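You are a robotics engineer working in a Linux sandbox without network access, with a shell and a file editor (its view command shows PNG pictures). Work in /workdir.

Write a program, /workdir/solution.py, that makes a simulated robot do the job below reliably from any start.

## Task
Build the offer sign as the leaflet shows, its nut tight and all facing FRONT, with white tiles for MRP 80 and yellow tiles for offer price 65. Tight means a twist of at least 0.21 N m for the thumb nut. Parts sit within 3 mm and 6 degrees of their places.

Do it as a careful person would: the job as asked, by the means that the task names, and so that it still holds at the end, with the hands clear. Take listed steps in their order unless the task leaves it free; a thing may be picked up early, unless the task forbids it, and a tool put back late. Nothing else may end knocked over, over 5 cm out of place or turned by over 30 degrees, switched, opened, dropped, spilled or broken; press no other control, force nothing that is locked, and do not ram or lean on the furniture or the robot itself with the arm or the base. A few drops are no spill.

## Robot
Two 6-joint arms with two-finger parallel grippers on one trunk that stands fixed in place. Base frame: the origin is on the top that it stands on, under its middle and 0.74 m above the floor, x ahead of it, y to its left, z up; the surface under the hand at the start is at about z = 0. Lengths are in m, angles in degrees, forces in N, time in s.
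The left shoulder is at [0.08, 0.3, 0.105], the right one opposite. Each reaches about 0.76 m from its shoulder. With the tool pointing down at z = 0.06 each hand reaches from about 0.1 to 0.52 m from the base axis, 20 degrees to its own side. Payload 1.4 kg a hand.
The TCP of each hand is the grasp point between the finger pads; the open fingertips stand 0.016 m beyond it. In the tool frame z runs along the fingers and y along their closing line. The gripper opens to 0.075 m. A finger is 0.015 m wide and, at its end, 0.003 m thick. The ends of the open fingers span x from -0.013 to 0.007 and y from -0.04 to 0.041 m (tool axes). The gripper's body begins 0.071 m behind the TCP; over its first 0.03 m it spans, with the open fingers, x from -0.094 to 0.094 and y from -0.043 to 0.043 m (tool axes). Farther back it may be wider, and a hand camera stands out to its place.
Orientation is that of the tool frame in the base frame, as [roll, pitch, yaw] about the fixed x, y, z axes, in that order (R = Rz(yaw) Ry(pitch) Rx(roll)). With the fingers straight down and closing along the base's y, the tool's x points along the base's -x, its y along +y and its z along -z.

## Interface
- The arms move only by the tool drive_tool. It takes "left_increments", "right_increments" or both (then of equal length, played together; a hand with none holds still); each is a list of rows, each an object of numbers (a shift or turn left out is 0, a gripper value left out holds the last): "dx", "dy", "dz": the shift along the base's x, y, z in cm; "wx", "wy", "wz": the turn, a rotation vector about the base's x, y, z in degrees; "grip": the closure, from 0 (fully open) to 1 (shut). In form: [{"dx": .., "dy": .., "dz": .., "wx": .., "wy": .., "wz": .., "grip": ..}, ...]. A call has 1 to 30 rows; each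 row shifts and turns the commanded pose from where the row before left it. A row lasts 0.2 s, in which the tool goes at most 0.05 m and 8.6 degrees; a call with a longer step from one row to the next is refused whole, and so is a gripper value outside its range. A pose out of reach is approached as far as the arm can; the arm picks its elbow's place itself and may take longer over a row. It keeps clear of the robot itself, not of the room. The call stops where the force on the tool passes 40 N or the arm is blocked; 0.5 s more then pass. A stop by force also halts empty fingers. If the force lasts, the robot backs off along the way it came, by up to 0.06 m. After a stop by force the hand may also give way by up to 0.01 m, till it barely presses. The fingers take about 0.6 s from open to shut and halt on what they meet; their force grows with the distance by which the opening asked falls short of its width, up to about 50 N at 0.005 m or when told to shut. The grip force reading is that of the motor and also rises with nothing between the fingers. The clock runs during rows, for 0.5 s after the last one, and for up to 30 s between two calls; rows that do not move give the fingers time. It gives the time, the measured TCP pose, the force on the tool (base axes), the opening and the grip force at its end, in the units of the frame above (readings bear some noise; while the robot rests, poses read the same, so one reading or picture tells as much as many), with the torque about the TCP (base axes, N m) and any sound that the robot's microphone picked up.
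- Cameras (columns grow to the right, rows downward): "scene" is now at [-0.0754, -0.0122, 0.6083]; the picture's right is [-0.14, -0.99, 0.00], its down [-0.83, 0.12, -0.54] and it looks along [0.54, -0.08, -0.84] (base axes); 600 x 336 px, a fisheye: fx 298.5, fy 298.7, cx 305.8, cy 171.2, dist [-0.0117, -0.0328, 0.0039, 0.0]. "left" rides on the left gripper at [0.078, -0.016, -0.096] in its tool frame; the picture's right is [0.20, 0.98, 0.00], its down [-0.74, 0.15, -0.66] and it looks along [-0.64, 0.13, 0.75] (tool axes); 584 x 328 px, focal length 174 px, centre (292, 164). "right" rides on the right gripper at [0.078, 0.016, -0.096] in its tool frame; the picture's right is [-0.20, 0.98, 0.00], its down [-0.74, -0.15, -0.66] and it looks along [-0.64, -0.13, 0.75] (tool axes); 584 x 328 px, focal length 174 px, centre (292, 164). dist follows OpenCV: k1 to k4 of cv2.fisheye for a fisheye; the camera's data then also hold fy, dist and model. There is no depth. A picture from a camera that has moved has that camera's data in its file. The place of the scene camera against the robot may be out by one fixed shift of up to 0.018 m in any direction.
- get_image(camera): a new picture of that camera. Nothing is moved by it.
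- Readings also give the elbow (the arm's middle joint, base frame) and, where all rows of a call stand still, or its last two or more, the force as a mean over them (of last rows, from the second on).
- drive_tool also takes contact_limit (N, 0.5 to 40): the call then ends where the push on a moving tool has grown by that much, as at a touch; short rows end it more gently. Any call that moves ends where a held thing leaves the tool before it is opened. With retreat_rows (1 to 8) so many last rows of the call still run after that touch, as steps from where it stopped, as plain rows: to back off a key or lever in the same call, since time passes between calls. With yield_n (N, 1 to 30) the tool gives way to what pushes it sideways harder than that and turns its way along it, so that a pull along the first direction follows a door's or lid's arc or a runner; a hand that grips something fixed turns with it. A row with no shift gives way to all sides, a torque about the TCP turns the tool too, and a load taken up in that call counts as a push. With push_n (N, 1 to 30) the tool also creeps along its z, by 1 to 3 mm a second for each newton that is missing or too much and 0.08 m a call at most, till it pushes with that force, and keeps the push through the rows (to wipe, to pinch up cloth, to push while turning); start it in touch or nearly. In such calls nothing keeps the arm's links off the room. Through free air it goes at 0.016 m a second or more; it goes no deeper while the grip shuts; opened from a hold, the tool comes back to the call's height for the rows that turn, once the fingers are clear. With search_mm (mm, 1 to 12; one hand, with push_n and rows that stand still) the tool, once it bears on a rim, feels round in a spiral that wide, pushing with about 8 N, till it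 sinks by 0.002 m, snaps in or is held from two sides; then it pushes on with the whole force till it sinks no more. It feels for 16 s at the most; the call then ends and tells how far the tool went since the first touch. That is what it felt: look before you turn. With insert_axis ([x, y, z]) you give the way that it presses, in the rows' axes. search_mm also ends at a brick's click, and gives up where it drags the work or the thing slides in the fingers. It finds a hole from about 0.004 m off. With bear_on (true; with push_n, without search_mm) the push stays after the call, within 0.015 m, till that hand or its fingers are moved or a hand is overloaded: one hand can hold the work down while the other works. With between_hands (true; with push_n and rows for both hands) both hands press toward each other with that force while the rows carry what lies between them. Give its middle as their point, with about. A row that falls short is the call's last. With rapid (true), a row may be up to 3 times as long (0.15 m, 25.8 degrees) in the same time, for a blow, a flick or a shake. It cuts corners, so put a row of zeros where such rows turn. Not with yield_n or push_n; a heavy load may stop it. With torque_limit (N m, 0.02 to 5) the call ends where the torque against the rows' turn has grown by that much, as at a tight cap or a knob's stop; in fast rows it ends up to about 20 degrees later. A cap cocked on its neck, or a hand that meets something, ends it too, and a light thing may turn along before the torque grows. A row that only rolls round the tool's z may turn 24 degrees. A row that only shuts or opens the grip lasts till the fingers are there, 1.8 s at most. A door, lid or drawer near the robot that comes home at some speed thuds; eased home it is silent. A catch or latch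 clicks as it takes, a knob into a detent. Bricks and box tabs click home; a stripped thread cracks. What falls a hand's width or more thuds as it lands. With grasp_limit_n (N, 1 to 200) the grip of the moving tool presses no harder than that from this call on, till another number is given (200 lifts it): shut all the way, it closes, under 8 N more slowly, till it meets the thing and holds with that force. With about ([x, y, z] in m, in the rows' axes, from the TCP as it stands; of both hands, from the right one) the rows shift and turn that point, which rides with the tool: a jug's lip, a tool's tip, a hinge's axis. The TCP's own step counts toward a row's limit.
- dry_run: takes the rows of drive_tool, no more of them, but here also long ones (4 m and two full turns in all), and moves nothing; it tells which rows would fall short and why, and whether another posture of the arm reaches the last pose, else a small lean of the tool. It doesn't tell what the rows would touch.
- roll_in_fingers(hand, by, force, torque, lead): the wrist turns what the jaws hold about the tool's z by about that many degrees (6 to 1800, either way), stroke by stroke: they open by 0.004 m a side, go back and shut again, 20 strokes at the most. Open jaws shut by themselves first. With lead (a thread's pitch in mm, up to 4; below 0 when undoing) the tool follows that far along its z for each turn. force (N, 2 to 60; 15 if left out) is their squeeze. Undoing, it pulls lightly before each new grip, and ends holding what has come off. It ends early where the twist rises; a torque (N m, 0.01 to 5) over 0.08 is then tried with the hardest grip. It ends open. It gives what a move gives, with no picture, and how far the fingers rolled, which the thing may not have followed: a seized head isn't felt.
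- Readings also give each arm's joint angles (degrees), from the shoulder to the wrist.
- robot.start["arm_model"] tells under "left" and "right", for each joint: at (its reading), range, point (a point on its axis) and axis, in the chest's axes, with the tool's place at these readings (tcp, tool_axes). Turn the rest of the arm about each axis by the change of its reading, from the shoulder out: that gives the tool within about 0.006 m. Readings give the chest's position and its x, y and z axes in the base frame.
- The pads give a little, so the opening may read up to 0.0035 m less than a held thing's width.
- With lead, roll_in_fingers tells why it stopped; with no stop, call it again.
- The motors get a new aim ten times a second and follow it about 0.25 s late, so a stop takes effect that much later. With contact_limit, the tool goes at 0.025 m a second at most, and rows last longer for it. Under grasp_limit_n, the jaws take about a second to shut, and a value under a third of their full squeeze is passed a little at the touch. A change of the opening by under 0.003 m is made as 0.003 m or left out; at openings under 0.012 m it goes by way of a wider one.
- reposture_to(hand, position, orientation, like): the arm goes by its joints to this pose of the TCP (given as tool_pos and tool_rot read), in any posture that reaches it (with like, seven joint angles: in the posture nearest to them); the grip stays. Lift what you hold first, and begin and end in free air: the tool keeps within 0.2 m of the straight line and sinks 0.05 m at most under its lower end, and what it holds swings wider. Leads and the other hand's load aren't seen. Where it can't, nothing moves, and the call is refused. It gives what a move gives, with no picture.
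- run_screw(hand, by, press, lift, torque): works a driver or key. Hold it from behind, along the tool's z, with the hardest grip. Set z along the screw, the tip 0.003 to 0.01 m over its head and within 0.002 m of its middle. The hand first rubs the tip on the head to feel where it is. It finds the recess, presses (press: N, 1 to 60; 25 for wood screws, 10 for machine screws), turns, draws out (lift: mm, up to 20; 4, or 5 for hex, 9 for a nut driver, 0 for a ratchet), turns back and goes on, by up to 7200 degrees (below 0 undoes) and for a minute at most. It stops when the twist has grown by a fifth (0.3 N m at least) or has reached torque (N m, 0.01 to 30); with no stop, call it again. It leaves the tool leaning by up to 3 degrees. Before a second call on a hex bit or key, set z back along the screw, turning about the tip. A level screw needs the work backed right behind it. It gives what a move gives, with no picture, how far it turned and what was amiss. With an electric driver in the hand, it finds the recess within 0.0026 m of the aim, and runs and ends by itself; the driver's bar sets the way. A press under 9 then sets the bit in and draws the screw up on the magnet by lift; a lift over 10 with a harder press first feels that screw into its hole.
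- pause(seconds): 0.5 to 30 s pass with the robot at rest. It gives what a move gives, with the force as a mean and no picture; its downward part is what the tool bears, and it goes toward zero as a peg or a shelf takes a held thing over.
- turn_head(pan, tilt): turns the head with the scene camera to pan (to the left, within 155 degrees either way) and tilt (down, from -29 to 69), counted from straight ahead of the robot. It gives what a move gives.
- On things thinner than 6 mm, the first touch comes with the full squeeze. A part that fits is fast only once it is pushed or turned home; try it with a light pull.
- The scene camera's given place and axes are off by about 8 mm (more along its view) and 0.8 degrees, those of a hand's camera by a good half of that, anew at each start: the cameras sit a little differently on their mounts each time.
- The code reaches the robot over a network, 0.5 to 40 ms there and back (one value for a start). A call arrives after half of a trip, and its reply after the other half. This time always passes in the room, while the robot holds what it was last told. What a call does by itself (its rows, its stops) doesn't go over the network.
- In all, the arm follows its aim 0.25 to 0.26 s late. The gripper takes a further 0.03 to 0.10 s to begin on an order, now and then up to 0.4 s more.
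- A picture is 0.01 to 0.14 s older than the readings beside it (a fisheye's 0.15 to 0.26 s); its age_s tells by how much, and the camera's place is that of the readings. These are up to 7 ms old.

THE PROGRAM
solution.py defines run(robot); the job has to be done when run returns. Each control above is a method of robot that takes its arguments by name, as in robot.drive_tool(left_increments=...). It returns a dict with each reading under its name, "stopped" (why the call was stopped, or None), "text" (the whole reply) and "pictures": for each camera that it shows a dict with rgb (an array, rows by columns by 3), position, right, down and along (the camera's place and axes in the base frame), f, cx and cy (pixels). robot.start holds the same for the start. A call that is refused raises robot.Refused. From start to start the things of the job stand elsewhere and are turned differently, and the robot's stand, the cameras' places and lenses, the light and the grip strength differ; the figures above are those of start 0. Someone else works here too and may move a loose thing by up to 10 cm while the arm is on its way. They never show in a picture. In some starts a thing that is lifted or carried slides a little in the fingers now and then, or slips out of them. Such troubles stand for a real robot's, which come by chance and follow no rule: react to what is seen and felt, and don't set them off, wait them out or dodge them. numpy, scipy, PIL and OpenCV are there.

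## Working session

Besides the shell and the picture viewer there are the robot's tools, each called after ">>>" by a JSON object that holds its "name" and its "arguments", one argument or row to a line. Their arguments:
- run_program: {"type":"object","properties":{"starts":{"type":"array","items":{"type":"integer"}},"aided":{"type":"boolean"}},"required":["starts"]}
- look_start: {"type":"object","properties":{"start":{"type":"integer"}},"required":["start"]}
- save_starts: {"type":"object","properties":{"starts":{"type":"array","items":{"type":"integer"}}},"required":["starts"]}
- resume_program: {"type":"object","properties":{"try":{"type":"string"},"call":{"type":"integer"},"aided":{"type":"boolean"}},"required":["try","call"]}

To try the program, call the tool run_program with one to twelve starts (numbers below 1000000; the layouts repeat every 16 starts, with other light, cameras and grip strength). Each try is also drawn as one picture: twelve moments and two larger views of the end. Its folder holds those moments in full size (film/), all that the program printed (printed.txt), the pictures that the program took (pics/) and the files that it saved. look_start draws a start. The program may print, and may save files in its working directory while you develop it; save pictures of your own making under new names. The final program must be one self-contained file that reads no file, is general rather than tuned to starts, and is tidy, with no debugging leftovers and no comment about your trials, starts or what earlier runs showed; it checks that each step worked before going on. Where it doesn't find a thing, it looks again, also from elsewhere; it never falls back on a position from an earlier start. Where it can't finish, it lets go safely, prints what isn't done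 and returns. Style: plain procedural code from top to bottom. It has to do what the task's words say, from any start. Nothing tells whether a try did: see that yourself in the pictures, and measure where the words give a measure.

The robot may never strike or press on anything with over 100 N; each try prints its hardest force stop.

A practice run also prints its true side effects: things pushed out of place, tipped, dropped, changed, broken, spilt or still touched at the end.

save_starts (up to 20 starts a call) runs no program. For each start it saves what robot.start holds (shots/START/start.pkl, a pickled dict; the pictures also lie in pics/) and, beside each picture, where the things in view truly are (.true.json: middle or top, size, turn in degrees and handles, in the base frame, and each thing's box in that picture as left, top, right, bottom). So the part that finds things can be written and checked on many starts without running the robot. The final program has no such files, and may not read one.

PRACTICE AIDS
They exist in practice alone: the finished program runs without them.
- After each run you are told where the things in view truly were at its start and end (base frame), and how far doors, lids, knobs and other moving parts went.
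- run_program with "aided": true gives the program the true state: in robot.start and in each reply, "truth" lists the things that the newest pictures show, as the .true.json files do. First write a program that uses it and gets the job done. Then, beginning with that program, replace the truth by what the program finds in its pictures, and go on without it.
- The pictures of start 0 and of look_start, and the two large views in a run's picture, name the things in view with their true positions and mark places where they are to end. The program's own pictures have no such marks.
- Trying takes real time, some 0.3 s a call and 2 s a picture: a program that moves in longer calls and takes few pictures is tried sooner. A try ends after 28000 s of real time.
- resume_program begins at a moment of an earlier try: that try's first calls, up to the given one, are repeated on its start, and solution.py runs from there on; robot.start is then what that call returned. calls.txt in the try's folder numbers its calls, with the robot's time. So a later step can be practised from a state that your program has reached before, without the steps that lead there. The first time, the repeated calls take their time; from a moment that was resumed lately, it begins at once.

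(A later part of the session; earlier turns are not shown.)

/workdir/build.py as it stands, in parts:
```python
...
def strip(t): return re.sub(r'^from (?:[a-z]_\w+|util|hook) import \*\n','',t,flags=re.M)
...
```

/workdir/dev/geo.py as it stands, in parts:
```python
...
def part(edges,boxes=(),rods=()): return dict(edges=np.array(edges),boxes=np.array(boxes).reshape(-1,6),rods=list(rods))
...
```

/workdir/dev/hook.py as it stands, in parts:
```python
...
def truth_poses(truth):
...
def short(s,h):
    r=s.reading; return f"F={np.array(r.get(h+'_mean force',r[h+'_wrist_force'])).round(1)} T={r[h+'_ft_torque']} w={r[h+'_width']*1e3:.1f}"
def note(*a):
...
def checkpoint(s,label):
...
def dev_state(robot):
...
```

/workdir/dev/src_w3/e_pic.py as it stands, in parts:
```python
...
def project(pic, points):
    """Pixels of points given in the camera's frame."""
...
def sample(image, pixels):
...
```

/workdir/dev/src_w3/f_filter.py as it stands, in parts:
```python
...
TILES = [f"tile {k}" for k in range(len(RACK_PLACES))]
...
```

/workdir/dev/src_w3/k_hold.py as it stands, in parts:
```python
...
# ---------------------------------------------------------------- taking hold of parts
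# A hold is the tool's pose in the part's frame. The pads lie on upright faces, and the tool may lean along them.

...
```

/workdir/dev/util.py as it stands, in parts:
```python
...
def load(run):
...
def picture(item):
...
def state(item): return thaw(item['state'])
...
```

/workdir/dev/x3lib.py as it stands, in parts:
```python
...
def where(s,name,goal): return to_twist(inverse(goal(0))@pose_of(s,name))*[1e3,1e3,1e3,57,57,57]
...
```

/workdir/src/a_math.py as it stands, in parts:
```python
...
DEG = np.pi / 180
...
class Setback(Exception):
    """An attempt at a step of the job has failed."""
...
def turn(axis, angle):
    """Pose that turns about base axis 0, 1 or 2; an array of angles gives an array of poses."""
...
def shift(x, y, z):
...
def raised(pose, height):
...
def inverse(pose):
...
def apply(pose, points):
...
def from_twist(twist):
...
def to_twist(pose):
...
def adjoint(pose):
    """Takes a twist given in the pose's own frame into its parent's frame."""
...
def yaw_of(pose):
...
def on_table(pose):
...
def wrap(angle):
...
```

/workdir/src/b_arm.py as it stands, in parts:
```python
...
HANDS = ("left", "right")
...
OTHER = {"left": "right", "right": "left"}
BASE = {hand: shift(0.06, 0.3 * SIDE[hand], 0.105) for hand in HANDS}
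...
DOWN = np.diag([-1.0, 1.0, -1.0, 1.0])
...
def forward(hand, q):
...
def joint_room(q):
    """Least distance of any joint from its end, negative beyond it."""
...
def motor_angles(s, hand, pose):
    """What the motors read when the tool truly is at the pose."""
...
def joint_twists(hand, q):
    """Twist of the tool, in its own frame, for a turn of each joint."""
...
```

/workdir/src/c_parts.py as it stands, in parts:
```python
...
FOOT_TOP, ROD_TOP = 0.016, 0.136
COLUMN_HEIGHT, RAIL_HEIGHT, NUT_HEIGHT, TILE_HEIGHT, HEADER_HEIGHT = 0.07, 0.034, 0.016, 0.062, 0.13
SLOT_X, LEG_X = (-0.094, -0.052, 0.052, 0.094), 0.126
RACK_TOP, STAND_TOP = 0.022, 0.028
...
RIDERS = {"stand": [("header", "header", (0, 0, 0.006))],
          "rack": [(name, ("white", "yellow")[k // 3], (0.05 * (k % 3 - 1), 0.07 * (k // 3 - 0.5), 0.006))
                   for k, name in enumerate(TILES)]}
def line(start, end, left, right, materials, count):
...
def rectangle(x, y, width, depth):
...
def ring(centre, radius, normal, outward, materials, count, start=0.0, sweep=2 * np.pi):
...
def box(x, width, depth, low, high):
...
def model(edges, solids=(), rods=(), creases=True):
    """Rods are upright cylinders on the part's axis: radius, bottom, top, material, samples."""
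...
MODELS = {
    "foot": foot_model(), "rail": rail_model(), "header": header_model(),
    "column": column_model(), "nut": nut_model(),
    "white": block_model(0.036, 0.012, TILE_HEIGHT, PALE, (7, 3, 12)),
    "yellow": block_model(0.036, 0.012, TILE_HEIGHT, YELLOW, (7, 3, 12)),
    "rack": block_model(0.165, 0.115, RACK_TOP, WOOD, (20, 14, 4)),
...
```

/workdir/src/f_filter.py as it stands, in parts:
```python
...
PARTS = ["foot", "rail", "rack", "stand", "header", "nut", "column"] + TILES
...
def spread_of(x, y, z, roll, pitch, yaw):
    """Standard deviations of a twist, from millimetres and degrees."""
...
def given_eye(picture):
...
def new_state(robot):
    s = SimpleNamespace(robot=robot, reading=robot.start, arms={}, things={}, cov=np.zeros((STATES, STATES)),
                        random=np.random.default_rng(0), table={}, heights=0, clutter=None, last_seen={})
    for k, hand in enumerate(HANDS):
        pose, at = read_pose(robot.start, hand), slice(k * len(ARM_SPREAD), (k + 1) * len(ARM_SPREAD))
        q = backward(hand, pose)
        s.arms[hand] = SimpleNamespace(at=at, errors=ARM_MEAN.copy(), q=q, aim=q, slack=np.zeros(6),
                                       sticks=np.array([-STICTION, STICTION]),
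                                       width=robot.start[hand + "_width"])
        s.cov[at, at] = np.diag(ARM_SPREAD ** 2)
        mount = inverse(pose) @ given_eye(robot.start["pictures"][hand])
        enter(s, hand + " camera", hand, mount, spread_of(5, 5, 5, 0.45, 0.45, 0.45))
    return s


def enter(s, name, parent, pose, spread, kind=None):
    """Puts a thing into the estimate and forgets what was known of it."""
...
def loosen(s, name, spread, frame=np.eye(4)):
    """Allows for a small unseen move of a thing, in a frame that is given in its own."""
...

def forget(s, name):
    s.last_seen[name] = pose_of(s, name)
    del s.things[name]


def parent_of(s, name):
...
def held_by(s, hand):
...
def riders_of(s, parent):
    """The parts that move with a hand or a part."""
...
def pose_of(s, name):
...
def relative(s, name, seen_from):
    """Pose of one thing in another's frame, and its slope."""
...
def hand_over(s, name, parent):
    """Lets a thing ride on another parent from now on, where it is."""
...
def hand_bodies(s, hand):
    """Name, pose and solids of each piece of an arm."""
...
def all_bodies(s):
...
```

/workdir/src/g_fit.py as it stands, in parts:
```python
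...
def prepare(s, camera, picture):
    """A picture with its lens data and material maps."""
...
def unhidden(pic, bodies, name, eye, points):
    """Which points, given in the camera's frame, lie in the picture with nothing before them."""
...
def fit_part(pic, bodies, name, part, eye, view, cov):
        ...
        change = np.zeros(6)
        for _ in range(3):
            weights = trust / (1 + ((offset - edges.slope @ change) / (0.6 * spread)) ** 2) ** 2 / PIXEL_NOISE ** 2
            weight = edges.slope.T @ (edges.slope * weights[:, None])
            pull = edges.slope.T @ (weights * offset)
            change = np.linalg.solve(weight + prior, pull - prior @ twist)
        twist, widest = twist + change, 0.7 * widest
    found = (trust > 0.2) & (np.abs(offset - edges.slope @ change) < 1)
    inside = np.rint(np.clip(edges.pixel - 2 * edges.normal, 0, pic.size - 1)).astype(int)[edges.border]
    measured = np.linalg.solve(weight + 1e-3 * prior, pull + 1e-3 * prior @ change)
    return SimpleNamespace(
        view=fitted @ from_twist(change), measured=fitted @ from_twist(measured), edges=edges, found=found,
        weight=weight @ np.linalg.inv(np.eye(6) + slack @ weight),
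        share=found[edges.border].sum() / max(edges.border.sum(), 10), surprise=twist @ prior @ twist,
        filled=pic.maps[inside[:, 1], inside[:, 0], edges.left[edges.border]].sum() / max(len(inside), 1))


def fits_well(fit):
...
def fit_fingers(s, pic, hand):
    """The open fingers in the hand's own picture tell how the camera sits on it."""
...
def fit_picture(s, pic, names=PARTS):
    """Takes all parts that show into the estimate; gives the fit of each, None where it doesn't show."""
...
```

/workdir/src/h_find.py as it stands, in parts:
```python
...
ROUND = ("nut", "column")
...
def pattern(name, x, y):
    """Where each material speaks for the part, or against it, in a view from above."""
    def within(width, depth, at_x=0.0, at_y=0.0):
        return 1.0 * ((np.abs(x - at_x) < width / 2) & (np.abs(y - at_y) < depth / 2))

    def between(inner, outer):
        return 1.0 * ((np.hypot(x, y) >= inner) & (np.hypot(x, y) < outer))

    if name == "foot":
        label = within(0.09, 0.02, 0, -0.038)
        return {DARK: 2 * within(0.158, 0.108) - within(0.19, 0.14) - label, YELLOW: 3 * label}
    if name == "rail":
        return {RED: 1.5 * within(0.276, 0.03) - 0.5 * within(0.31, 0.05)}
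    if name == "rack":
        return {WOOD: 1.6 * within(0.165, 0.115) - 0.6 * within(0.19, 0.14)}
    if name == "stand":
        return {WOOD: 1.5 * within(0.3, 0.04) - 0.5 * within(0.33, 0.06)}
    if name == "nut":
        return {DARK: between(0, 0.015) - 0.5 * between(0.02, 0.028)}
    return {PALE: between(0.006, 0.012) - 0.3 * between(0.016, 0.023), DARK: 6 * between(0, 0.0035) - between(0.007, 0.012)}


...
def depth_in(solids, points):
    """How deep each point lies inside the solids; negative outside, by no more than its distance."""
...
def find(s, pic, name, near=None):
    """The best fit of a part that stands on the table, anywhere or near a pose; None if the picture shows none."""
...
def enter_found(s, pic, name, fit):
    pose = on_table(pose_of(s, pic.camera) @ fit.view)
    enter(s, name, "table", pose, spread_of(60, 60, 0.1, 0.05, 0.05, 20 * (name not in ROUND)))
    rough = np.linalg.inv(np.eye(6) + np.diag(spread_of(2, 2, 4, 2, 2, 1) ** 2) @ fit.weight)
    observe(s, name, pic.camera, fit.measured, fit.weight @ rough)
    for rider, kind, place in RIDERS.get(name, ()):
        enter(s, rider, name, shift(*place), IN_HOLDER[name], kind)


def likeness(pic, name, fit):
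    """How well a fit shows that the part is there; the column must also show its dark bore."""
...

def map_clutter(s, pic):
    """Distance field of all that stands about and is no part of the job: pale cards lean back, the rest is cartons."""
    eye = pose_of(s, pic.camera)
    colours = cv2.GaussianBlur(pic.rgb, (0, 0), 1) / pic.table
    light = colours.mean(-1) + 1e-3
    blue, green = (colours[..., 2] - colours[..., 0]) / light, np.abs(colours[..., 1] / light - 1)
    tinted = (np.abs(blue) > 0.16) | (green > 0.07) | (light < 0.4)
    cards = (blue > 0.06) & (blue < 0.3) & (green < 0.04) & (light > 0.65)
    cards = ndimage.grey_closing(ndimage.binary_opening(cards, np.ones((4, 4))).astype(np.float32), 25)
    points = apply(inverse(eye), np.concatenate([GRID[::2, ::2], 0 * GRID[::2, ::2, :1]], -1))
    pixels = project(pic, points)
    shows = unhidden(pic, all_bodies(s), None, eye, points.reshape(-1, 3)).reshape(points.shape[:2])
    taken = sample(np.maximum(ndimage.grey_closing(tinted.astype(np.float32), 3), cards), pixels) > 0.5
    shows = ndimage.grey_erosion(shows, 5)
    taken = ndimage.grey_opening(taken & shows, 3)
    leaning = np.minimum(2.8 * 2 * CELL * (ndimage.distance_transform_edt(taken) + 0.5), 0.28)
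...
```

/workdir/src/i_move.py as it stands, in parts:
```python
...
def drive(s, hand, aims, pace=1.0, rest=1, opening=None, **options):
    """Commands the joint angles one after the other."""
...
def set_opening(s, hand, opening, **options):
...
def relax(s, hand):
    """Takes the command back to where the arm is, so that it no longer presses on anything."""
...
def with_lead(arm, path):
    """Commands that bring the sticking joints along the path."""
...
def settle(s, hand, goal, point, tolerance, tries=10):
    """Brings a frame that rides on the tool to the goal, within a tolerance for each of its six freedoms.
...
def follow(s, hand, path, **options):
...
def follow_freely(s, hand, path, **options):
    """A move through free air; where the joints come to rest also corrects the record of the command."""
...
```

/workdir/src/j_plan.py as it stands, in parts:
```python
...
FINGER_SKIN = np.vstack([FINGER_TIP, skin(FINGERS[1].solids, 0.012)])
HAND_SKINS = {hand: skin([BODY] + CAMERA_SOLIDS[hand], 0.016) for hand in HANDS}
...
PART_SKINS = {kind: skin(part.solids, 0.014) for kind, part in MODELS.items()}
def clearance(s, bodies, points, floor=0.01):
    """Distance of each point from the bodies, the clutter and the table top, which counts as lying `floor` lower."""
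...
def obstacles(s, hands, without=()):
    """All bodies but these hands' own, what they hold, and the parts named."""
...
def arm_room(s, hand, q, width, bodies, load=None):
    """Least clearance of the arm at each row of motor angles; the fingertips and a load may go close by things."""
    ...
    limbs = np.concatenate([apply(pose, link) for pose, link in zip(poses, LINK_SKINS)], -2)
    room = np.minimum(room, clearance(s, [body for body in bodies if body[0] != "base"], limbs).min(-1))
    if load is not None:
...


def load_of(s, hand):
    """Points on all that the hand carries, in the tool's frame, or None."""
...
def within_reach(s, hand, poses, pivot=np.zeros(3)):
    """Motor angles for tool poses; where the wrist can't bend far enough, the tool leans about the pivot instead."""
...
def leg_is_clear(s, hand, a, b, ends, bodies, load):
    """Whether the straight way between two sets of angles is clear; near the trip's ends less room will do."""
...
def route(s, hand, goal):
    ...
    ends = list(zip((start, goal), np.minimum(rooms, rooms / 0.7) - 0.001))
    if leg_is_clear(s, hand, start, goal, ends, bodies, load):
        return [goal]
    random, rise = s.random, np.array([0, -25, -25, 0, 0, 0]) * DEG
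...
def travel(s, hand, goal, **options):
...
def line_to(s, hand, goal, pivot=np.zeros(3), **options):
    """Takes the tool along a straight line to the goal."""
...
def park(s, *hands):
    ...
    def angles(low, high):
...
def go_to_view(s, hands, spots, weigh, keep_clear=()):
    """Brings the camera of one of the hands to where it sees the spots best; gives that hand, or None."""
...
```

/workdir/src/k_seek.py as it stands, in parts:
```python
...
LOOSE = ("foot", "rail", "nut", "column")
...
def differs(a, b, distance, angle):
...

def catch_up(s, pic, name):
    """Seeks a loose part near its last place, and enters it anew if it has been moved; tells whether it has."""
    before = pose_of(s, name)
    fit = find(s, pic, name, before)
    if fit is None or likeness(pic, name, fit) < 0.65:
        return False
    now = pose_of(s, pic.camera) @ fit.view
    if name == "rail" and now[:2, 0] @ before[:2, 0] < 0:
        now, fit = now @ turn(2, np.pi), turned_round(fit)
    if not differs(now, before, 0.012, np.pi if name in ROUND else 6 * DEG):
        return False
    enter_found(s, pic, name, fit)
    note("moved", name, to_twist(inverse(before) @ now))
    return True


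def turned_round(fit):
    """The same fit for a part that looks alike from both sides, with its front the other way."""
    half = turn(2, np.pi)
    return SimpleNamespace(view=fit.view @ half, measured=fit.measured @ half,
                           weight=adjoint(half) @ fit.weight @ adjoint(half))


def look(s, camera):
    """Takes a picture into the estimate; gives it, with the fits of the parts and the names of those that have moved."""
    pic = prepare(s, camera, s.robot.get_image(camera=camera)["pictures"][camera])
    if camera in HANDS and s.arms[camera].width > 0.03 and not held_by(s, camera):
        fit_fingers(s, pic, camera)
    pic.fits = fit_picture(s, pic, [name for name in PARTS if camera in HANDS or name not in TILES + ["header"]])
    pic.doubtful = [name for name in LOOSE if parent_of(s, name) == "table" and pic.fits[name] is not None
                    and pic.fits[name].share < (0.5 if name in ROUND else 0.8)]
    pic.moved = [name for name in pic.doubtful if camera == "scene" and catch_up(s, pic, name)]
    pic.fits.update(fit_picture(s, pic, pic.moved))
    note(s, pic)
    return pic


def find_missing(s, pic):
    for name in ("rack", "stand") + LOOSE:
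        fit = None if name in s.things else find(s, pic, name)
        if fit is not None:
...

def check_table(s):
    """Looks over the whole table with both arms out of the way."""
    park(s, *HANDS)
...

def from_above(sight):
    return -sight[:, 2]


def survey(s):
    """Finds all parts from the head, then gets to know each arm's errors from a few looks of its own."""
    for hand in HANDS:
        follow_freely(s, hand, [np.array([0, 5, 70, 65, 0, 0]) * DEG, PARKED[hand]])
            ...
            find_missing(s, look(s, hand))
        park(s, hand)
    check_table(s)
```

```bash
cd /workdir; python - <<'EOF'
def sub(f,a,b,n=1):
    t=open('src/'+f).read(); assert a in t,(f,a); open('src/'+f,'w').write(t.replace(a,b) if n==0 else t.replace(a,b,n))
sub('f_filter.py','''def forget(s, name):''','''def turn_round(s, name):
    """Takes the other side of a part for its front."""
    thing, signs = s.things[name], np.array([-1, -1, 1, -1, -1, 1])
    thing.pose = thing.pose @ turn(2, np.pi)
    s.cov[thing.at] *= signs[:, None]
    s.cov[:, thing.at] *= signs


def forget(s, name):''')
sub('f_filter.py','last_seen={})','last_seen={},\n                        site=None, rail_checked=False)')
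sub('g_fit.py','''    inside = np.rint(np.clip(edges.pixel - 2 * edges.normal, 0, pic.size - 1)).astype(int)[edges.border]
''','')
sub('g_fit.py','''        filled=pic.maps[inside[:, 1], inside[:, 0], edges.left[edges.border]].sum() / max(len(inside), 1))''','''        lengthwise=np.average(found, weights=edges.slope[:, 0] ** 2 + 1e-9))''')
sub('h_find.py','''    for rider, kind, place in RIDERS.get(name, ()):''','''    if name == "rail":
        s.rail_checked = False
    if name == "stand" and pose[1, 1] < 0:
        turn_round(s, name)
    for rider, kind, place in RIDERS.get(name, ()):''')
sub('j_plan.py','''if body[0] != "base"], limbs)''','''if body[0] not in ("base", "unknown")], limbs)''')
sub('j_plan.py','''    if leg_is_clear(s, hand, start, goal, ends, bodies, load):
        return [goal]''','''    if rooms[1] < 0:
        return None
    if leg_is_clear(s, hand, start, goal, ends, bodies, load):
        return [goal]''')
t=open('src/k_seek.py').read()
a=t.index('def catch_up'); b=t.index('def check_table')
t=t[:a]+'''def catch_up(s, pic, name):
    """Seeks a loose part near its last place, and enters it anew if it has been moved; tells whether it has."""
    fit = find(s, pic, name, pose_of(s, name))
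    if fit is None or likeness(pic, name, fit) < 0.6:
        return False
    move = inverse(pose_of(s, name)) @ pose_of(s, pic.camera) @ fit.view
    turned = {"foot": np.abs(yaw_of(move)), "rail": np.abs(wrap(2 * yaw_of(move))) / 2}.get(name, 0)
    if np.linalg.norm(move[:2, 3]) < 0.007 and turned < 3 * DEG:
        return False
    enter_found(s, pic, name, fit)
    note("moved", name, move)
    return True


def in_doubt(name, fit):
    return fit is not None and (fit.share < (0.5 if name in ROUND else 0.7) or name == "rail" and fit.lengthwise < 0.4)


def look(s, camera):
    """Takes a picture into the estimate; gives it, with the fits of the parts and the names of those that have moved."""
    pic = prepare(s, camera, s.robot.get_image(camera=camera)["pictures"][camera])
    if camera in HANDS and s.arms[camera].width > 0.03 and not held_by(s, camera):
        fit_fingers(s, pic, camera)
    pic.fits = fit_picture(s, pic, [name for name in PARTS if camera in HANDS or name not in TILES + ["header"]])
    pic.doubtful = [name for name in LOOSE if parent_of(s, name) == "table" and in_doubt(name, pic.fits[name])]
    pic.moved = [name for name in pic.doubtful if camera == "scene" and catch_up(s, pic, name)]
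    pic.fits.update(fit_picture(s, pic, pic.moved))
    note(s, pic)
    return pic


def find_missing(s, pic):
    for name in ("rack", "stand") + LOOSE:
        fit = None if name in s.things else find(s, pic, name)
        if fit is not None:
            enter_found(s, pic, name, fit)
            note("found", name, round(likeness(pic, name, fit), 2), s)


'''+t[b:]
t=t.replace('''def from_above(sight):
    return -sight[:, 2]


''','''def inspect(s, spots, weigh, keep_clear=()):
    """Looks at the spots with the hand that sees them best; gives the picture."""
    park(s, *HANDS)
    hand = go_to_view(s, HANDS, spots, weigh, keep_clear)
    if hand is None:
        raise Setback("no hand gets a view")
    return look(s, hand)


def locate(s, *names):
    """Makes sure that the parts' places are known; what the head doesn't see, the hands search for."""
    check_table(s)
    patches = [np.array([x, y, 0]) for x in (0.13, 0.3, 0.45) for y in (0, -0.18, 0.18, -0.38, 0.38)]
    unknown = [("unknown", np.eye(4), [box(0.3, 1, 1.4, 0, 0.11)])]
    for name in names:
        near = s.last_seen.get(name, shift(0.2, 0, 0))[:3, 3]
        for patch in sorted(patches, key=lambda patch: np.linalg.norm(patch - near)):
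            if name not in s.things:
                find_missing(s, inspect(s, patch + np.c_[rectangle(0, 0, 0.14, 0.14), np.zeros(4)], from_above, unknown))
        if name not in s.things:
            raise Setback(f"the {name} is nowhere to be seen")


def from_above(sight):
    return -sight[:, 2]


''')
t=t.replace('''    check_table(s)
''' if False else '''        park(s, hand)
    check_table(s)
''','''        park(s, hand)
    locate(s, "rack", "stand", *LOOSE)


# ---------------------------------------------------------------- reading the print

# The tiles' digits as 12 rows of 8 dots, a byte a row.
GLYPHS = {digit: np.unpackbits(np.frombuffer(bytes.fromhex(dots), np.uint8)) for digit, dots in (
    ("0", "3c7e666666666666667e7e3c"), ("3", "3c7e66660e1c0e06667e7e3c"), ("5", "7e7e60607e7e0606667e7e3c"),
    ("6", "3c7e6660607e7e66667e7e3c"), ("7", "7e7e0e0e0c1c183838383870"), ("8", "3c7e66667e3c7e66667e7e3c"))}


def face_points(x, y, z):
    return np.stack(np.meshgrid(x, y, z), -1).transpose(2, 0, 1, 3).reshape(-1, 3)


def colours_at(s, pic, name, points):
    """Colours of points on a part, and which of them show."""
    points = apply(relative(s, name, pic.camera)[0], points)
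    return sample(pic.rgb, project(pic, points[None]))[0], unhidden(pic, all_bodies(s), name, pose_of(s, pic.camera), points)


def read_tiles(s, wanted):
    """Reads the digits in the rack; gives the names of the tiles with the wanted colours and digits."""
    dots, tiles = face_points((np.arange(8) - 3.5) * 0.00275, -0.006, 0.0565 - np.arange(12) * 0.003), {}
    for _ in range(3):
        unread, inward = [name for name in TILES if name not in tiles.values()], pose_of(s, "rack")[:3, 1]
        spots = np.vstack([apply(pose_of(s, name), dots[[0, 7, -8, -1]]) for name in unread or TILES])
        pic = inspect(s, spots, lambda sight: np.maximum(sight @ inward, 0))
        for name in unread:
            colours, shows = colours_at(s, pic, name, dots)
            if shows.mean() > 0.75:
                match, digit = max((-np.corrcoef(colours[shows, 1], glyph[shows])[0, 1], digit) for digit, glyph in GLYPHS.items())
                note("read", name, digit, match)
                if match > 0.7:
                    tiles[s.things[name].kind, digit] = name
        if all(tile in tiles for tile in wanted):
            return [tiles[tile] for tile in wanted]
    raise Setback("the digits can't be read")


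def check_rail_front(s):
    """Looks at a long side of the rail: only its front bears white lettering."""
    across = pose_of(s, "rail")[:3, 1]
    spots = apply(pose_of(s, "rail"), face_points(np.linspace(-0.11, 0.11, 6), (-0.014, 0.014), 0.03))
    pic = inspect(s, spots, lambda sight: np.abs(sight @ across))
    side, pale = np.sign(inverse(relative(s, "rail", pic.camera)[0])[1, 3]), []
    for x in (np.r_[-0.086:-0.06:0.002, 0.036:0.11:0.002], np.r_[-0.125:-0.095:0.004, -0.05:0.025:0.004]):
        colours, shows = colours_at(s, pic, "rail", face_points(-side * x, side * 0.014, np.r_[0.011:0.024:0.002]))
        pale.append((colours[shows, 1] > 0.55 * colours[shows, 0]).mean() if shows.mean() > 0.3 else np.nan)
    lettering, plain = pale
    note("rail front", side, lettering, plain)
    if not (fits_well(pic.fits["rail"]) and plain < 0.08 and (lettering < 0.05 or lettering > 0.2)):
        raise Setback("the rail's lettering can't be made out")
    if (lettering > 0.2) != (side < 0):
        turn_round(s, "rail")
    s.rail_checked = True
''')
open('src/k_seek.py','w').write(t)
EOF
cat > src/l_hold.py <<'EOF'
from k_seek import *
# ---------------------------------------------------------------- taking hold of parts
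# A hold is the tool's pose in the part's frame. The pads lie on upright faces, and the tool may lean along them.
# Holds in one row of a table differ only by a spin that leaves a round part as it is.

RIMS = {"table": 0.0, "foot": ROD_TOP, "rail": RAIL_HEIGHT, "rack": RACK_TOP, "stand": STAND_TOP}


def hold_table(kind, width, opening, spots, most_lean, turns, spins=1):
    """The holds of a kind of part, but for those in which the hand would touch the part or what it stands on."""
    solids, finger = MODELS[kind].solids, FINGER_SKIN + [0, opening / 2, 0]
    top, holds, dislikes, hovers = max(body.corners[:, 2].max() for body in solids), [], [], []
    for x, z in spots:
        for lean in np.arange(-most_lean, most_lean + 1, 7) * DEG:
            hold = shift(x, 0, z) @ turn(1, lean) @ DOWN
            points = apply(hold, np.vstack([finger, HAND_SKINS["left"]]))
            if depth_in(solids, points).max() < -0.006 and points[:, 2].min() > 0.001:
                for yaw in np.arange(turns) / turns * 2 * np.pi:
                    holds.append(turn(2, yaw + np.arange(spins) / spins * 2 * np.pi) @ hold)
                    dislikes.append(0.5 * abs(lean) + 3 * abs(x))
                    hovers.append(max(top + 0.028 - z, 0.04) + 0.02)
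    return SimpleNamespace(width=width, opening=opening, holds=np.array(holds), dislike=np.array(dislikes),
                           hover=np.array(hovers))


HOLDS = {
    "foot": hold_table("foot", 0.008, 0.04, [(0, 0.106)], 28, 24),
    "column": hold_table("column", 0.026, 0.052, [(0, 0.045), (0, 0.058)], 35, 1, 16),
    "rail": hold_table("rail", 0.028, 0.052, [(0, 0.0225)], 35, 2),
    "nut": hold_table("nut", 0.031, 0.055, [(0, 0.0195)], 21, 1, 16),
    "white": hold_table("white", 0.012, 0.034, [(0, 0.044), (0, 0.053)], 42, 2),
    "header": hold_table("header", 0.008, 0.04, [(x, z) for x in (0, -0.05) for z in (0.095, 0.108, 0.12)], 42, 2),
}
HOLDS["yellow"] = HOLDS["white"]


def station(s, parent, place):
    """A place for a part on a parent: its pose, and how far it has to go straight up from there to be free."""
    return SimpleNamespace(pose=pose_of(s, parent) @ place, draw=max(RIMS[parent] - place[2, 3], 0) + 0.004)


def station_of(s, name):
    return station(s, s.things[name].parent, s.things[name].pose)


def joint_margin(q):
    """1 is plenty of room in all joints, 0 none."""
    return np.minimum(joint_room(q) / (6 * DEG) + 0.1, 1)


def clear_margin(s, hand, name, end, holds, hovers, bodies):
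    """The hand's clearance as it comes down open, shuts and lifts; 1 is plenty, 0 none."""
    kind, tools = HOLDS[s.things[name].kind], end.pose @ holds
    heights = np.array([0 * hovers, 0.3 * hovers, 0.6 * hovers, hovers])
    q = within_reach(s, hand, raised(tools, heights))
    coming = arm_room(s, hand, q, kind.opening, bodies + [(name, end.pose, s.things[name].model.solids)])
    q = within_reach(s, hand, raised(tools, np.array([[0], [0.5], [1]]) * (end.draw + 0.012)))
    return (np.minimum(coming.min(0) - 0.002, arm_room(s, hand, q, kind.width, bodies).min(0)) - 0.001) / 0.007


def best_carry(s, name, start, goal, least=0.0):
    """The hand and the holds at both ends that leave most margin; None if none leaves `least`."""
    kind, ends, best = HOLDS[s.things[name].kind], (start, goal), None
    bodies = obstacles(s, HANDS, [name] + riders_of(s, name))
    for hand in HANDS:
        q = np.array([[motor_angles(s, hand, raised(end.pose @ kind.holds, height)) for height in (0, end.draw)] for end in ends])
        margins, unchecked = joint_margin(q).min(1), np.ones(q[:, 0].shape[:-1], bool)
        dislike = kind.dislike[:, None] + np.nan_to_num(np.abs(q[:, 0, ..., 4:]) @ [0.15, 0.06])
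        dislike += sum(np.linalg.norm((end.pose - BASE[hand])[:2, 3]) for end in ends)
        while True:
            worth = np.where(margins > least, margins - dislike, -np.inf)
            rows = np.argsort(-worth.max(-1).min(0))[:5]
            spins = np.argsort(-worth[:, rows], axis=-1)[..., :3]
            row, (first, last), top = rows[0], spins[:, 0, 0], worth[:, rows[0]].max(-1).min()
            if top <= (best.worth if best else -np.inf):
                break
            if not unchecked[[0, 1], row, [first, last]].any():
                best = SimpleNamespace(worth=top, margin=margins[[0, 1], row, [first, last]].min(), hand=hand,
                                       hold=kind.holds[row, first], last_hold=kind.holds[row, last], hover=kind.hover[row])
                break
            for k, end in enumerate(ends):
                at = np.repeat(rows, spins.shape[-1]), spins[k].ravel()
                room = clear_margin(s, hand, name, end, kind.holds[at], kind.hover[at[0]], bodies)
                margins[k][at], unchecked[k][at] = np.minimum(margins[k][at], room), False
    return best


def look_before_grasp(s, hand, name):
    pic = look(s, hand)
    if pic.doubtful and look(s, "scene").moved:
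        raise Setback("something has been moved")
    if not fits_well(pic.fits[name]) and not fits_well(look(s, hand).fits[name]):
        if parent_of(s, name) == "table" and name in LOOSE and not riders_of(s, name):
            forget(s, name)
        raise Setback(f"the {name} doesn't show where it was")


def approach(s, name, hand, hold, hover):
    """Brings the open fingers round a part."""
    def tool(height):
        return raised(pose_of(s, name) @ hold, height)

    park(s, OTHER[hand])
    travel(s, hand, within_reach(s, hand, tool(hover)), opening=HOLDS[s.things[name].kind].opening)
    for height in (0.014, 0.002):
        look_before_grasp(s, hand, name)
        line_to(s, hand, tool(height), pace=0.6, rest=2)
    if settle(s, hand, tool(0), np.eye(4), spread_of(1.2, 0.9, 1, 1.5, 2, 1.5)) > 3:
        raise Setback(f"the fingers don't get round the {name}")


def grasp(s, name, hand, force=200):
    kind = HOLDS[s.things[name].kind]
    set_opening(s, hand, 0, grasp_limit_n=force)
    if abs(s.arms[hand].width + 0.001 - kind.width) > 0.003:
        note("missed", hand, s)
        set_opening(s, hand, kind.opening)
        loosen(s, name, spread_of(4, 4, 1, 2, 2, 5))
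        raise Setback(f"the fingers didn't close on the {name}")


def allow_for_slide(s, name, distance, angle):
    """A held part may have slid along the pads by so many millimetres and degrees."""
    loosen(s, name, spread_of(distance, 0.1 * distance, distance, 0.1 * angle, angle, 0.1 * angle), inverse(s.things[name].pose))


def pick(s, name, carry):
    """Takes a part and lifts it free. The pads centre it between them and lay its faces along them."""
    hand, start = carry.hand, station_of(s, name)
    note("PICK", name, hand, carry.margin, carry.hold @ DOWN)
    approach(s, name, hand, carry.hold, carry.hover)
    grasp(s, name, hand)
    offset = to_twist(inverse(pose_of(s, hand)) @ pose_of(s, name) @ carry.hold) * [1, 0, 1, 0, 1, 0]
    enter(s, name, hand, from_twist(offset) @ inverse(carry.last_hold), np.zeros(6), s.things[name].kind)
    loosen(s, name, spread_of(1.5, 0.3, 1.5, 0.4, 1.5, 0.4), carry.last_hold)
    line_to(s, hand, raised(pose_of(s, hand), start.draw + 0.02), pace=0.4, rest=2)
    note("lifted", hand, s)


def move_part(s, name, pose, **options):
    """Takes a held part along a straight line to the pose."""
    thing = s.things[name]
    line_to(s, thing.parent, pose @ inverse(thing.pose), thing.pose[:3, 3], **options)


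def carry_to(s, name, pose):
    thing = s.things[name]
    travel(s, thing.parent, within_reach(s, thing.parent, pose @ inverse(thing.pose), thing.pose[:3, 3]), pace=0.7)


def let_go(s, name, parent, place, spread):
    """Opens the hand, enters the part at its place and draws the hand up from it."""
    thing = s.things[name]
    hand, top = thing.parent, max(body.corners[:, 2].max() for body in thing.model.solids)
    relax(s, hand)
    set_opening(s, hand, HOLDS[thing.kind].opening)
    enter(s, name, parent, place, spread, thing.kind)
    tool = pose_of(s, hand)
    line_to(s, hand, raised(tool, max(pose_of(s, name)[2, 3] + top + 0.035 - tool[2, 3], 0.04)), pace=0.6, rest=2)


def set_down(s, name, spot):
    """Stands a held part on the table."""
    hand = parent_of(s, name)
    carry_to(s, name, raised(spot, 0.025))
    allow_for_slide(s, name, 2, 3)
    look(s, hand)
    move_part(s, name, raised(spot, -0.003), pace=0.25, rest=3)
    let_go(s, name, "table", on_table(pose_of(s, name)), spread_of(3, 3, 0.1, 0.05, 0.05, 2 * (name not in ROUND)))
    look(s, hand)
    note("set down", name, s)


def free_spots(s, name, keep_clear=()):
    """Poses on the table, in random order, with room all round the part."""
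    x, y, yaw = s.random.uniform([0.1, -0.42, -np.pi], [0.52, 0.42, np.pi], (1500, 3)).T
    poses = shift(x, y, 0) @ turn(2, yaw)
    bodies = obstacles(s, HANDS, [name]) + list(keep_clear)
    room = clearance(s, bodies, apply(poses, PART_SKINS[s.things[name].kind][::2]), floor=1).min(-1)
    return poses[room > min(0.035, 0.7 * room.max())]


def set_aside(s, name, later, goal, keep_clear=()):
    """Moves a part to a free spot from which it can be carried to its goal, as things will stand `later`."""
    start, spots, best = station_of(s, name), free_spots(s, name, keep_clear), None
    way = sum(np.linalg.norm((spots - end.pose)[:, :2, 3], axis=1) for end in (start, goal))
    for spot in spots[np.argsort(way)][:80]:
        between, least = station(s, "table", spot), best[0] if best else 0.1
        second = best_carry(later, name, between, goal, least)
        first = second and best_carry(s, name, start, between, least)
        if first:
            best = min(first.margin, second.margin), first, spot
            if best[0] > 0.8:
                break
    if best is None:
        raise Setback(f"there is no spot to set the {name} aside")
    pick(s, name, best[1])
    set_down(s, name, best[2])
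EOF
cat > src/m_site.py <<'EOF'
from l_hold import *
# ---------------------------------------------------------------- where to build
# The arms reach over the rod only in a narrow ring. The foot is too heavy to carry, so it is slid there by its rod.

FOOT_LIFT = 12.0  # newtons of the foot's weight that the hand takes while it slides
STIFFNESS = np.array([80, 80, 80, 10, 10, 10])  # of the joints, N m a radian
STROKE = 75 * DEG  # the nut is turned from this far to one side to as far to the other


def foot_path(start, site):
    move, angle = (site - start)[:2, 3], wrap(yaw_of(site) - yaw_of(start))
    t = np.linspace(0, 1, int(max(np.linalg.norm(move) / 0.02, abs(angle) / (10 * DEG))) + 2)
    return shift(t * move[0], t * move[1], 0) @ start @ turn(2, t * angle)


def swept(path):
    return [("path", pose, MODELS["foot"].solids[:1]) for pose in path]


def in_the_way(s, path):
    skins = {name: apply(pose_of(s, name), PART_SKINS[name]) for name in LOOSE[1:] if parent_of(s, name) == "table"}
    return [name for name, points in skins.items()
            if depth_in(MODELS["foot"].solids[:1], apply(inverse(path), points * [1, 1, 0] + 0.01 * Z)).max() > -0.012]


def as_built(s, site, steps):
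    """A copy of the estimate with the foot at the site and the steps done."""
    things = {name: SimpleNamespace(**vars(thing)) for name, thing in s.things.items()}
    things["foot"].pose = site
    for name, parent, seat in steps:
        things[name].parent, things[name].pose = parent, seat
    return SimpleNamespace(**{**vars(s), "things": things})


def screwing_hand(site):
    return min(HANDS, key=lambda hand: np.linalg.norm((site - BASE[hand])[:2, 3]))


def screwing_poses(nut, angles):
    """Tool poses round the nut, at these angles from the arm's own plane."""
    outward = (nut - BASE[screwing_hand(nut)])[:2, 3]
    return shift(*nut[:3, 3] + 0.021 * Z) @ turn(2, np.arctan2(outward[1], outward[0]) + angles) @ DOWN


def building_cost(s, site, steps, blocking, budget):
    """What speaks against building at the site: tight margins and extra moves; infinite beyond the budget."""
    t, cost = as_built(s, site, steps), 0.0
    for name, parent, seat in reversed(steps):
        goal, carry = station(t, parent, seat), None
        least = max(1 - np.sqrt(max(budget - cost, 0) / 2), 0.1)
        if name not in blocking:
            t.things[name] = s.things[name]
            carry = best_carry(t, name, station_of(t, name), goal, least)
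        if carry is None and name in LOOSE:
            ends = [goal] if name in blocking else [goal, station_of(t, name)]
            carries = [best_carry(t, name, end, end, least) for end in ends]
            carry, cost = all(carries) and carries[0], cost + 0.5 * (name not in blocking)
        if not carry:
            return np.inf
        cost += 2 * (1 - carry.margin) ** 2 + 0.2 * (carry.margin - carry.worth)
        if name in blocking:
            del t.things[name]
    return cost


def choose_site(s, steps):
    """The pose of the foot at which the whole sign is built with least trouble."""
    start, count = pose_of(s, "foot"), 900
    bases = np.array([BASE[hand] for hand in HANDS])[s.random.integers(2, size=count)]
    sites = bases @ turn(2, s.random.uniform(-1.9, 1.9, count)) @ shift(s.random.uniform(0.18, 0.3, count), 0, -bases[:, 2, 3])
    sites = np.concatenate([[start], sites @ turn(2, s.random.uniform(-np.pi, np.pi, count))])
    sign, fixed = as_built(s, np.eye(4), steps), obstacles(s, [], list(LOOSE))
    points = np.vstack([apply(pose_of(sign, name), PART_SKINS[name][::3]) for name in ("foot", "rail", "header")])
    rooms, options = clearance(s, fixed, apply(sites, points), floor=1).min(-1), []
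    for k in np.flatnonzero(rooms > np.r_[0.005, np.full(count, 0.018)]):
        path = foot_path(start, sites[k])
        room = clearance(s, fixed, apply(path, PART_SKINS["foot"][::2]), floor=1).min(-1)
        strokes = screwing_poses(raised(sites[k], 0.127), np.array([-STROKE, 0, STROKE]))
        margin = joint_margin(motor_angles(s, screwing_hand(sites[k]), strokes)).min()
        if margin > 0 and room.min() > min(0.01, room[0] - 0.002):
            blocking = in_the_way(s, path) if k else []
            effort = (0.5 + 0.03 * len(path)) * (k > 0) + 0.6 * len(blocking) + (1 - margin) ** 2
            options.append((effort, k, blocking))
    best, best_cost = None, 9.0
    for effort, k, blocking in sorted(options):
        cost = effort + building_cost(s, sites[k], steps, blocking, best_cost - effort - 1) if effort + 1.3 < best_cost else np.inf
        if cost < best_cost:
            best, best_cost = sites[k], cost
            note("site", k, best, effort, cost, blocking)
    if best is None:
        raise Setback("there is no place to build the sign")
    return best


def best_slide(s, path):
    """The hand and the row of the foot's holds with most margin all along the path; None if there is none."""
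    kind, options = HOLDS["foot"], []
    bodies = obstacles(s, HANDS, ["foot"] + riders_of(s, "foot"))
    for hand in HANDS:
        q = motor_angles(s, hand, path[:, None] @ kind.holds[:, 0])
        margins = joint_margin(q).min(0)
        dislike = kind.dislike + np.nan_to_num(np.abs(q[..., 4:]) @ [0.3, 0.06]).max(0)
        dislike = dislike + np.linalg.norm((path - BASE[hand])[:, :2, 3], axis=1).max() * 2
        rows = np.argsort(dislike - margins)[:12]
        rooms = [clear_margin(s, hand, "foot", station(s, "table", pose), kind.holds[rows, 0], kind.hover[rows], bodies)
                 for pose in path[[0, len(path) // 2, -1]]]
        margins = np.minimum(margins[rows], np.min(rooms, 0))
        options += [(margin - dislike[row], hand, row) for margin, row in zip(margins, rows) if margin > 0.3]
    return max(options)[1:] if options else None


def let_go_of_foot(s):
    let_go(s, "foot", "table", on_table(pose_of(s, "foot")), spread_of(4, 4, 0.1, 0.05, 0.05, 8))


def slide_foot(s, site):
    """Takes most of the foot's weight by its rod and slides it toward the site, as far as one hold allows."""
    path = foot_path(pose_of(s, "foot"), site)
    while best_slide(s, path) is None:
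        if len(path) < 4:
            raise Setback("no hand can slide the foot")
        path = path[:len(path) * 2 // 3]
    hand, row = best_slide(s, path)
    note("SLIDE", hand, HOLDS["foot"].holds[row, 0] @ DOWN, path[-1])
    approach(s, "foot", hand, HOLDS["foot"].holds[row, 0], HOLDS["foot"].hover[row])
    grasp(s, "foot", hand)
    q = motor_angles(s, hand, foot_path(pose_of(s, "foot"), path[-1]) @ relative(s, hand, "foot")[0])
    lifts = [FOOT_LIFT * forward(hand, angles)[2, :3] @ joint_twists(hand, angles)[:3] / STIFFNESS for angles in q]
    aims = np.array(with_lead(s.arms[hand], q))
    hand_over(s, "foot", hand)
    drive(s, hand, [aims[0] + share * lifts[0] for share in (0.3, 0.6, 0.8)] + list(aims + lifts), pace=0.25, rest=3)
    note("slid", hand, s, inverse(path[-1]) @ pose_of(s, "foot"))
    drive(s, hand, [s.arms[hand].aim - share * lifts[-1] for share in (0.3, 0.6, 1)], pace=0.25)
    let_go_of_foot(s)
    look(s, hand)
    note("foot", "foot", s)


def place_foot(s, steps):
    """Chooses where to build, clears the way and slides the foot there."""
    site = choose_site(s, steps)
    for _ in range(4):
        if not differs(pose_of(s, "foot"), site, 0.012, 5 * DEG):
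            s.site = pose_of(s, "foot")
            return
        path = foot_path(pose_of(s, "foot"), site)
        for k, (name, parent, seat) in enumerate(steps):
            if name in in_the_way(s, path):
                later = as_built(s, site, steps[:k])
                set_aside(s, name, later, station(later, parent, seat), swept(path))
                locate(s, *LOOSE)
        slide_foot(s, site)
        locate(s, *LOOSE)
    raise Setback("the foot stays short of its place")
EOF
cat > src/n_build.py <<'EOF'
from m_site import *
# ---------------------------------------------------------------- fitting a part into its seat

RAIL_SEAT = FOOT_TOP + COLUMN_HEIGHT
NUT_SEAT = RAIL_SEAT + RAIL_HEIGHT
THREAD_START = 0.127  # where the nut comes to rest on the rod before it is turned
SLOT_FLOOR = 0.018
LINED_UP = {"rail": spread_of(0.35, 0.35, 1.2, 1.2, 1.2, 0.6), "header": spread_of(0.4, 0.4, 1.2, 1.2, 0.4, 0.15),
            "column": spread_of(0.35, 0.35, 1.2, 1.2, 1.2, 20), "nut": spread_of(0.35, 0.35, 1.2, 1.2, 1.2, 20),
            "white": spread_of(0.4, 0.4, 1.2, 1.2, 1.2, 1), "yellow": spread_of(0.4, 0.4, 1.2, 1.2, 1.2, 1)}


def tips_of(name):
    """The points of a part that have to enter."""
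    return np.outer((-LEG_X, LEG_X) if name == "header" else (0,), X)


def heights_over(s, name, pose):
    return apply(inverse(pose) @ pose_of(s, name), tips_of(name))[:, 2]


def shoulder_way(s, name):
    """Twist of a held part, in its own frame, for a turn of the shoulder."""
    thing = s.things[name]
    return adjoint(inverse(thing.pose)) @ joint_twists(thing.parent, s.arms[thing.parent].q)[:, 1]


def post_observer(s, name, mouth, depth):
    """Brings the other hand's camera to where it sees the part and its seat across the holding hand's view."""
    hand = parent_of(s, name)
    along = (mouth - pose_of(s, hand + " camera"))[:3, 3]
    along /= np.linalg.norm(along)
    points = PART_SKINS[s.things[name].kind]
    spots = np.vstack([apply(pose_of(s, name), points[::len(points) // 12 + 1]), apply(mouth, np.repeat(tips_of(name), 6, 0))])
    coming = [(label, raised(pose, height), solids) for label, pose, solids in hand_bodies(s, hand)
              for height in (0.05, -depth / 2, -depth - 0.015)]

    def across(sight):
        return np.linalg.norm(np.cross(sight, along), axis=1) * np.hypot(sight[:, 0], sight[:, 1])

    return go_to_view(s, [OTHER[hand]], spots, across, coming)


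def see_in_hand(s, name, cameras):
    """Makes out how a part sits in the fingers, in which it may have slid."""
    for distance, angle in ((2, 3), (6, 10)):
        allow_for_slide(s, name, distance, angle)
        fits = [look(s, camera).fits[name] for camera in cameras]
        if fits_well(fits[-1]) and fits[-1].share > 0.65:
            return
    if not any(fits_well(fit) for fit in fits):
        raise Setback(f"the {name} can't be made out in the fingers")


def line_up(s, name, parent, mouth, cameras):
    """Sets the part just over the mouth, where a dip of the shoulder alone takes it in."""
    thing = s.things[name]

    def goal():
        way = shoulder_way(s, name)
        lowest = (way[2] + np.cross(way[3:], tips_of(name))[:, 2]).max()
        return pose_of(s, parent) @ mouth @ from_twist(0.003 * way / lowest)

    move_part(s, name, raised(goal(), 0.002), pace=0.5, rest=2)
    for attempt in range(4):
        settle(s, thing.parent, goal(), thing.pose, LINED_UP[thing.kind])
        allow_for_slide(s, name, 0.3, 0.3)
        for camera in cameras:
            look(s, camera)
        off = to_twist(inverse(goal()) @ pose_of(s, name))
        note("lined", name, off, s)
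        if attempt and (np.abs(off) < 1.3 * LINED_UP[thing.kind]).all():
            return
    settle(s, thing.parent, goal(), thing.pose, LINED_UP[thing.kind])


def dip(s, name, mouth, depth):
    """Lowers a part by the shoulder alone: while the other joints stick, it keeps its line."""
    hand = parent_of(s, name)
    arm, sink = s.arms[hand], -(heights_over(s, name, mouth).mean() + depth) / shoulder_way(s, name)[2]
    shoulder = np.eye(6)[1] * (sink + arm.sticks[1, 1] - arm.sticks[:, 1].mean())
    drive(s, hand, [arm.q + arm.sticks.mean(0) + share * shoulder for share in (0.4, 0.6, 0.8, 1)], rest=3)
    note("dip", hand, inverse(mouth) @ pose_of(s, name), s)


def lower(s, name, mouth, depth):
    """Lets a part that has entered down to its seat; tells whether it got there."""
    for _ in range(10):
        height = heights_over(s, name, mouth).mean()
        aim = max(height - (0.008 if height > -0.012 else 0.03), -depth - 0.002)
        move_part(s, name, raised(mouth, aim), pace=0.3, rest=3)
        now = heights_over(s, name, mouth)
        note("lower", parent_of(s, name), aim * 1e3, inverse(mouth) @ pose_of(s, name), s)
        if now.max() < -depth + 0.0015:
            return True
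        if height - now.mean() < 0.3 * (height - aim):
            return now.max() < -depth + 0.003
    return False


def insert(s, name, parent, seat):
    """Takes a held part into its seat and lets go of it."""
    hand, depth = parent_of(s, name), RIMS[parent] - seat[2, 3]
    mouth = raised(seat, depth)
    park(s, OTHER[hand])
    carry_to(s, name, raised(pose_of(s, parent) @ mouth, 0.018))
    cameras = [hand]
    see_in_hand(s, name, cameras)
    for attempt in range(3):
        observer = post_observer(s, name, pose_of(s, parent) @ mouth, depth)
        cameras = [hand] + [observer] * bool(observer)
        see_in_hand(s, name, cameras[1:] or cameras)
        line_up(s, name, parent, mouth, cameras)
        checkpoint(s, f"{name[-3:].strip()}{attempt}".replace(" ", ""))
        dip(s, name, pose_of(s, parent) @ mouth, 0.0055)
        allow_for_slide(s, name, 1.5, 1.5)
        look(s, cameras[-1])
        if heights_over(s, name, pose_of(s, parent) @ mouth).max() < -0.002 and lower(s, name, pose_of(s, parent) @ mouth, depth):
            break
        note("NOT IN", name, heights_over(s, name, pose_of(s, parent) @ mouth) * 1e3)
        move_part(s, name, raised(pose_of(s, name), 0.012 - heights_over(s, name, pose_of(s, parent) @ mouth).min()), pace=0.3)
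    else:
        raise Setback(f"the {name} doesn't go in")
    let_go(s, name, parent, seat, spread_of(0.5, 0.5, 2, 1.5, 0.7, 1.5 * (name not in ROUND)))
    loosen(s, "foot", spread_of(0.5, 0.5, 0, 0, 0, 0.4))
    for camera in cameras[::-1]:
        look(s, camera)
    note("placed", name, inverse(seat) @ s.things[name].pose, s)


def is_seated(s, name, parent, seat):
    if parent_of(s, name) != parent:
        return False
    off = to_twist(inverse(seat) @ s.things[name].pose)
    return (np.abs(off) < spread_of(2.5, 2.5, 2.2, 5, 3, 360 if name in ROUND else 2)).all()


def mount(s, steps):
    """Does the first of the steps: fetches the part and seats it."""
    name, parent, seat = steps[0]
    if parent_of(s, name) not in HANDS:
        locate(s, "foot", name)
        if parent_of(s, "rail") != "foot" and (s.site is None or differs(pose_of(s, "foot"), s.site, 0.015, 6 * DEG)):
            locate(s, *LOOSE)
            if not s.rail_checked:
                check_rail_front(s)
                park(s, *HANDS)
            place_foot(s, steps)
        if name == "rail" and not s.rail_checked:
            check_rail_front(s)
        if name in LOOSE and not best_carry(s, name, station_of(s, name), station(s, parent, seat), 0.15):
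            set_aside(s, name, s, station(s, parent, seat))
        carry = best_carry(s, name, station_of(s, name), station(s, parent, seat))
        if carry is None:
            raise Setback(f"no hand can take the {name} to its seat")
        pick(s, name, carry)
    insert(s, name, parent, seat)
    if not is_seated(s, name, parent, seat):
        raise Setback(f"the {name} doesn't sit right")


# ---------------------------------------------------------------- the nut

NUT_PITCH = 0.00125
SNUG, TIGHT = 0.22, 0.52  # readings of the twist; about 0.1 N m of them is the wrist's own friction


def turn_nut(s, hand, height, angles, force, limit):
    """One stroke through the angles, till the twist reaches the limit; gives the angle turned and the last twist."""
    def way(start, end):
        nut = shift(*pose_of(s, "nut")[:2, 3], height)
        return within_reach(s, hand, screwing_poses(nut, np.linspace(start, end, int(abs(end - start) / (6 * DEG)) + 2)[1:]))

    arm = s.arms[hand]
    follow_freely(s, hand, way(-arm.q[5], angles[0]))
    grasp(s, "nut", hand, force)
    for start, end in zip(angles, angles[1:]):
        follow(s, hand, way(start, end), rest=2)
        twist = abs(s.reading[hand + "_ft_torque"][2])
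        if twist > limit:
            break
    note("stroke", hand, end / DEG, twist, s)
    relax(s, hand)
    set_opening(s, hand, 0.046)
    return angles[0] - end, twist


def tighten_nut(s):
    """Runs the nut down in a light grip, then draws it tight in the hardest one."""
    nut = pose_of(s, "nut")
    hand, height = screwing_hand(nut), nut[2, 3]
    approach(s, "nut", hand, inverse(nut) @ screwing_poses(nut, STROKE), 0.04)
    for _ in range(22):
        angle, twist = turn_nut(s, hand, height, np.linspace(STROKE, -STROKE, 4), 20, SNUG)
        height = max(height - NUT_PITCH * angle / (2 * np.pi), NUT_SEAT)
        if twist > SNUG:
            break
    for _ in range(3):
        if turn_nut(s, hand, height, np.arange(40, -41, -4) * DEG, 200, TIGHT)[1] > TIGHT:
            break
    else:
        raise Setback("the nut doesn't get tight")
    enter(s, "nut", "foot", shift(0, 0, height), spread_of(0.2, 0.2, 2, 0.3, 0.3, 0))
    loosen(s, "foot", spread_of(1, 1, 0, 0, 0, 1))
    loosen(s, "rail", spread_of(0, 0, 0, 0, 0, 1.5))
    line_to(s, hand, raised(pose_of(s, hand), 0.035), pace=0.6, rest=2)
    look(s, hand)
    inspect(s, apply(pose_of(s, "nut"), PART_SKINS["nut"]), lambda sight: np.hypot(sight[:, 0], sight[:, 1]))
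    note("nut", "nut", s.things["nut"].pose, s.things["rail"].pose, s)
    if s.things["nut"].pose[2, 3] > NUT_SEAT + 0.002:
        raise Setback("the nut has stopped short of the rail")


# ---------------------------------------------------------------- the job

PRICES = [("white", "8"), ("white", "0"), ("yellow", "6"), ("yellow", "5")]


def recover(s):
    """Frees both hands from whatever they are at; a carried part stays in the fingers."""
    for hand, arm in s.arms.items():
        if held_by(s, hand) == "foot":
            let_go_of_foot(s)
        if not held_by(s, hand) and arm.width < 0.033:
            set_opening(s, hand, arm.width + 0.02)
        for _ in range(5):
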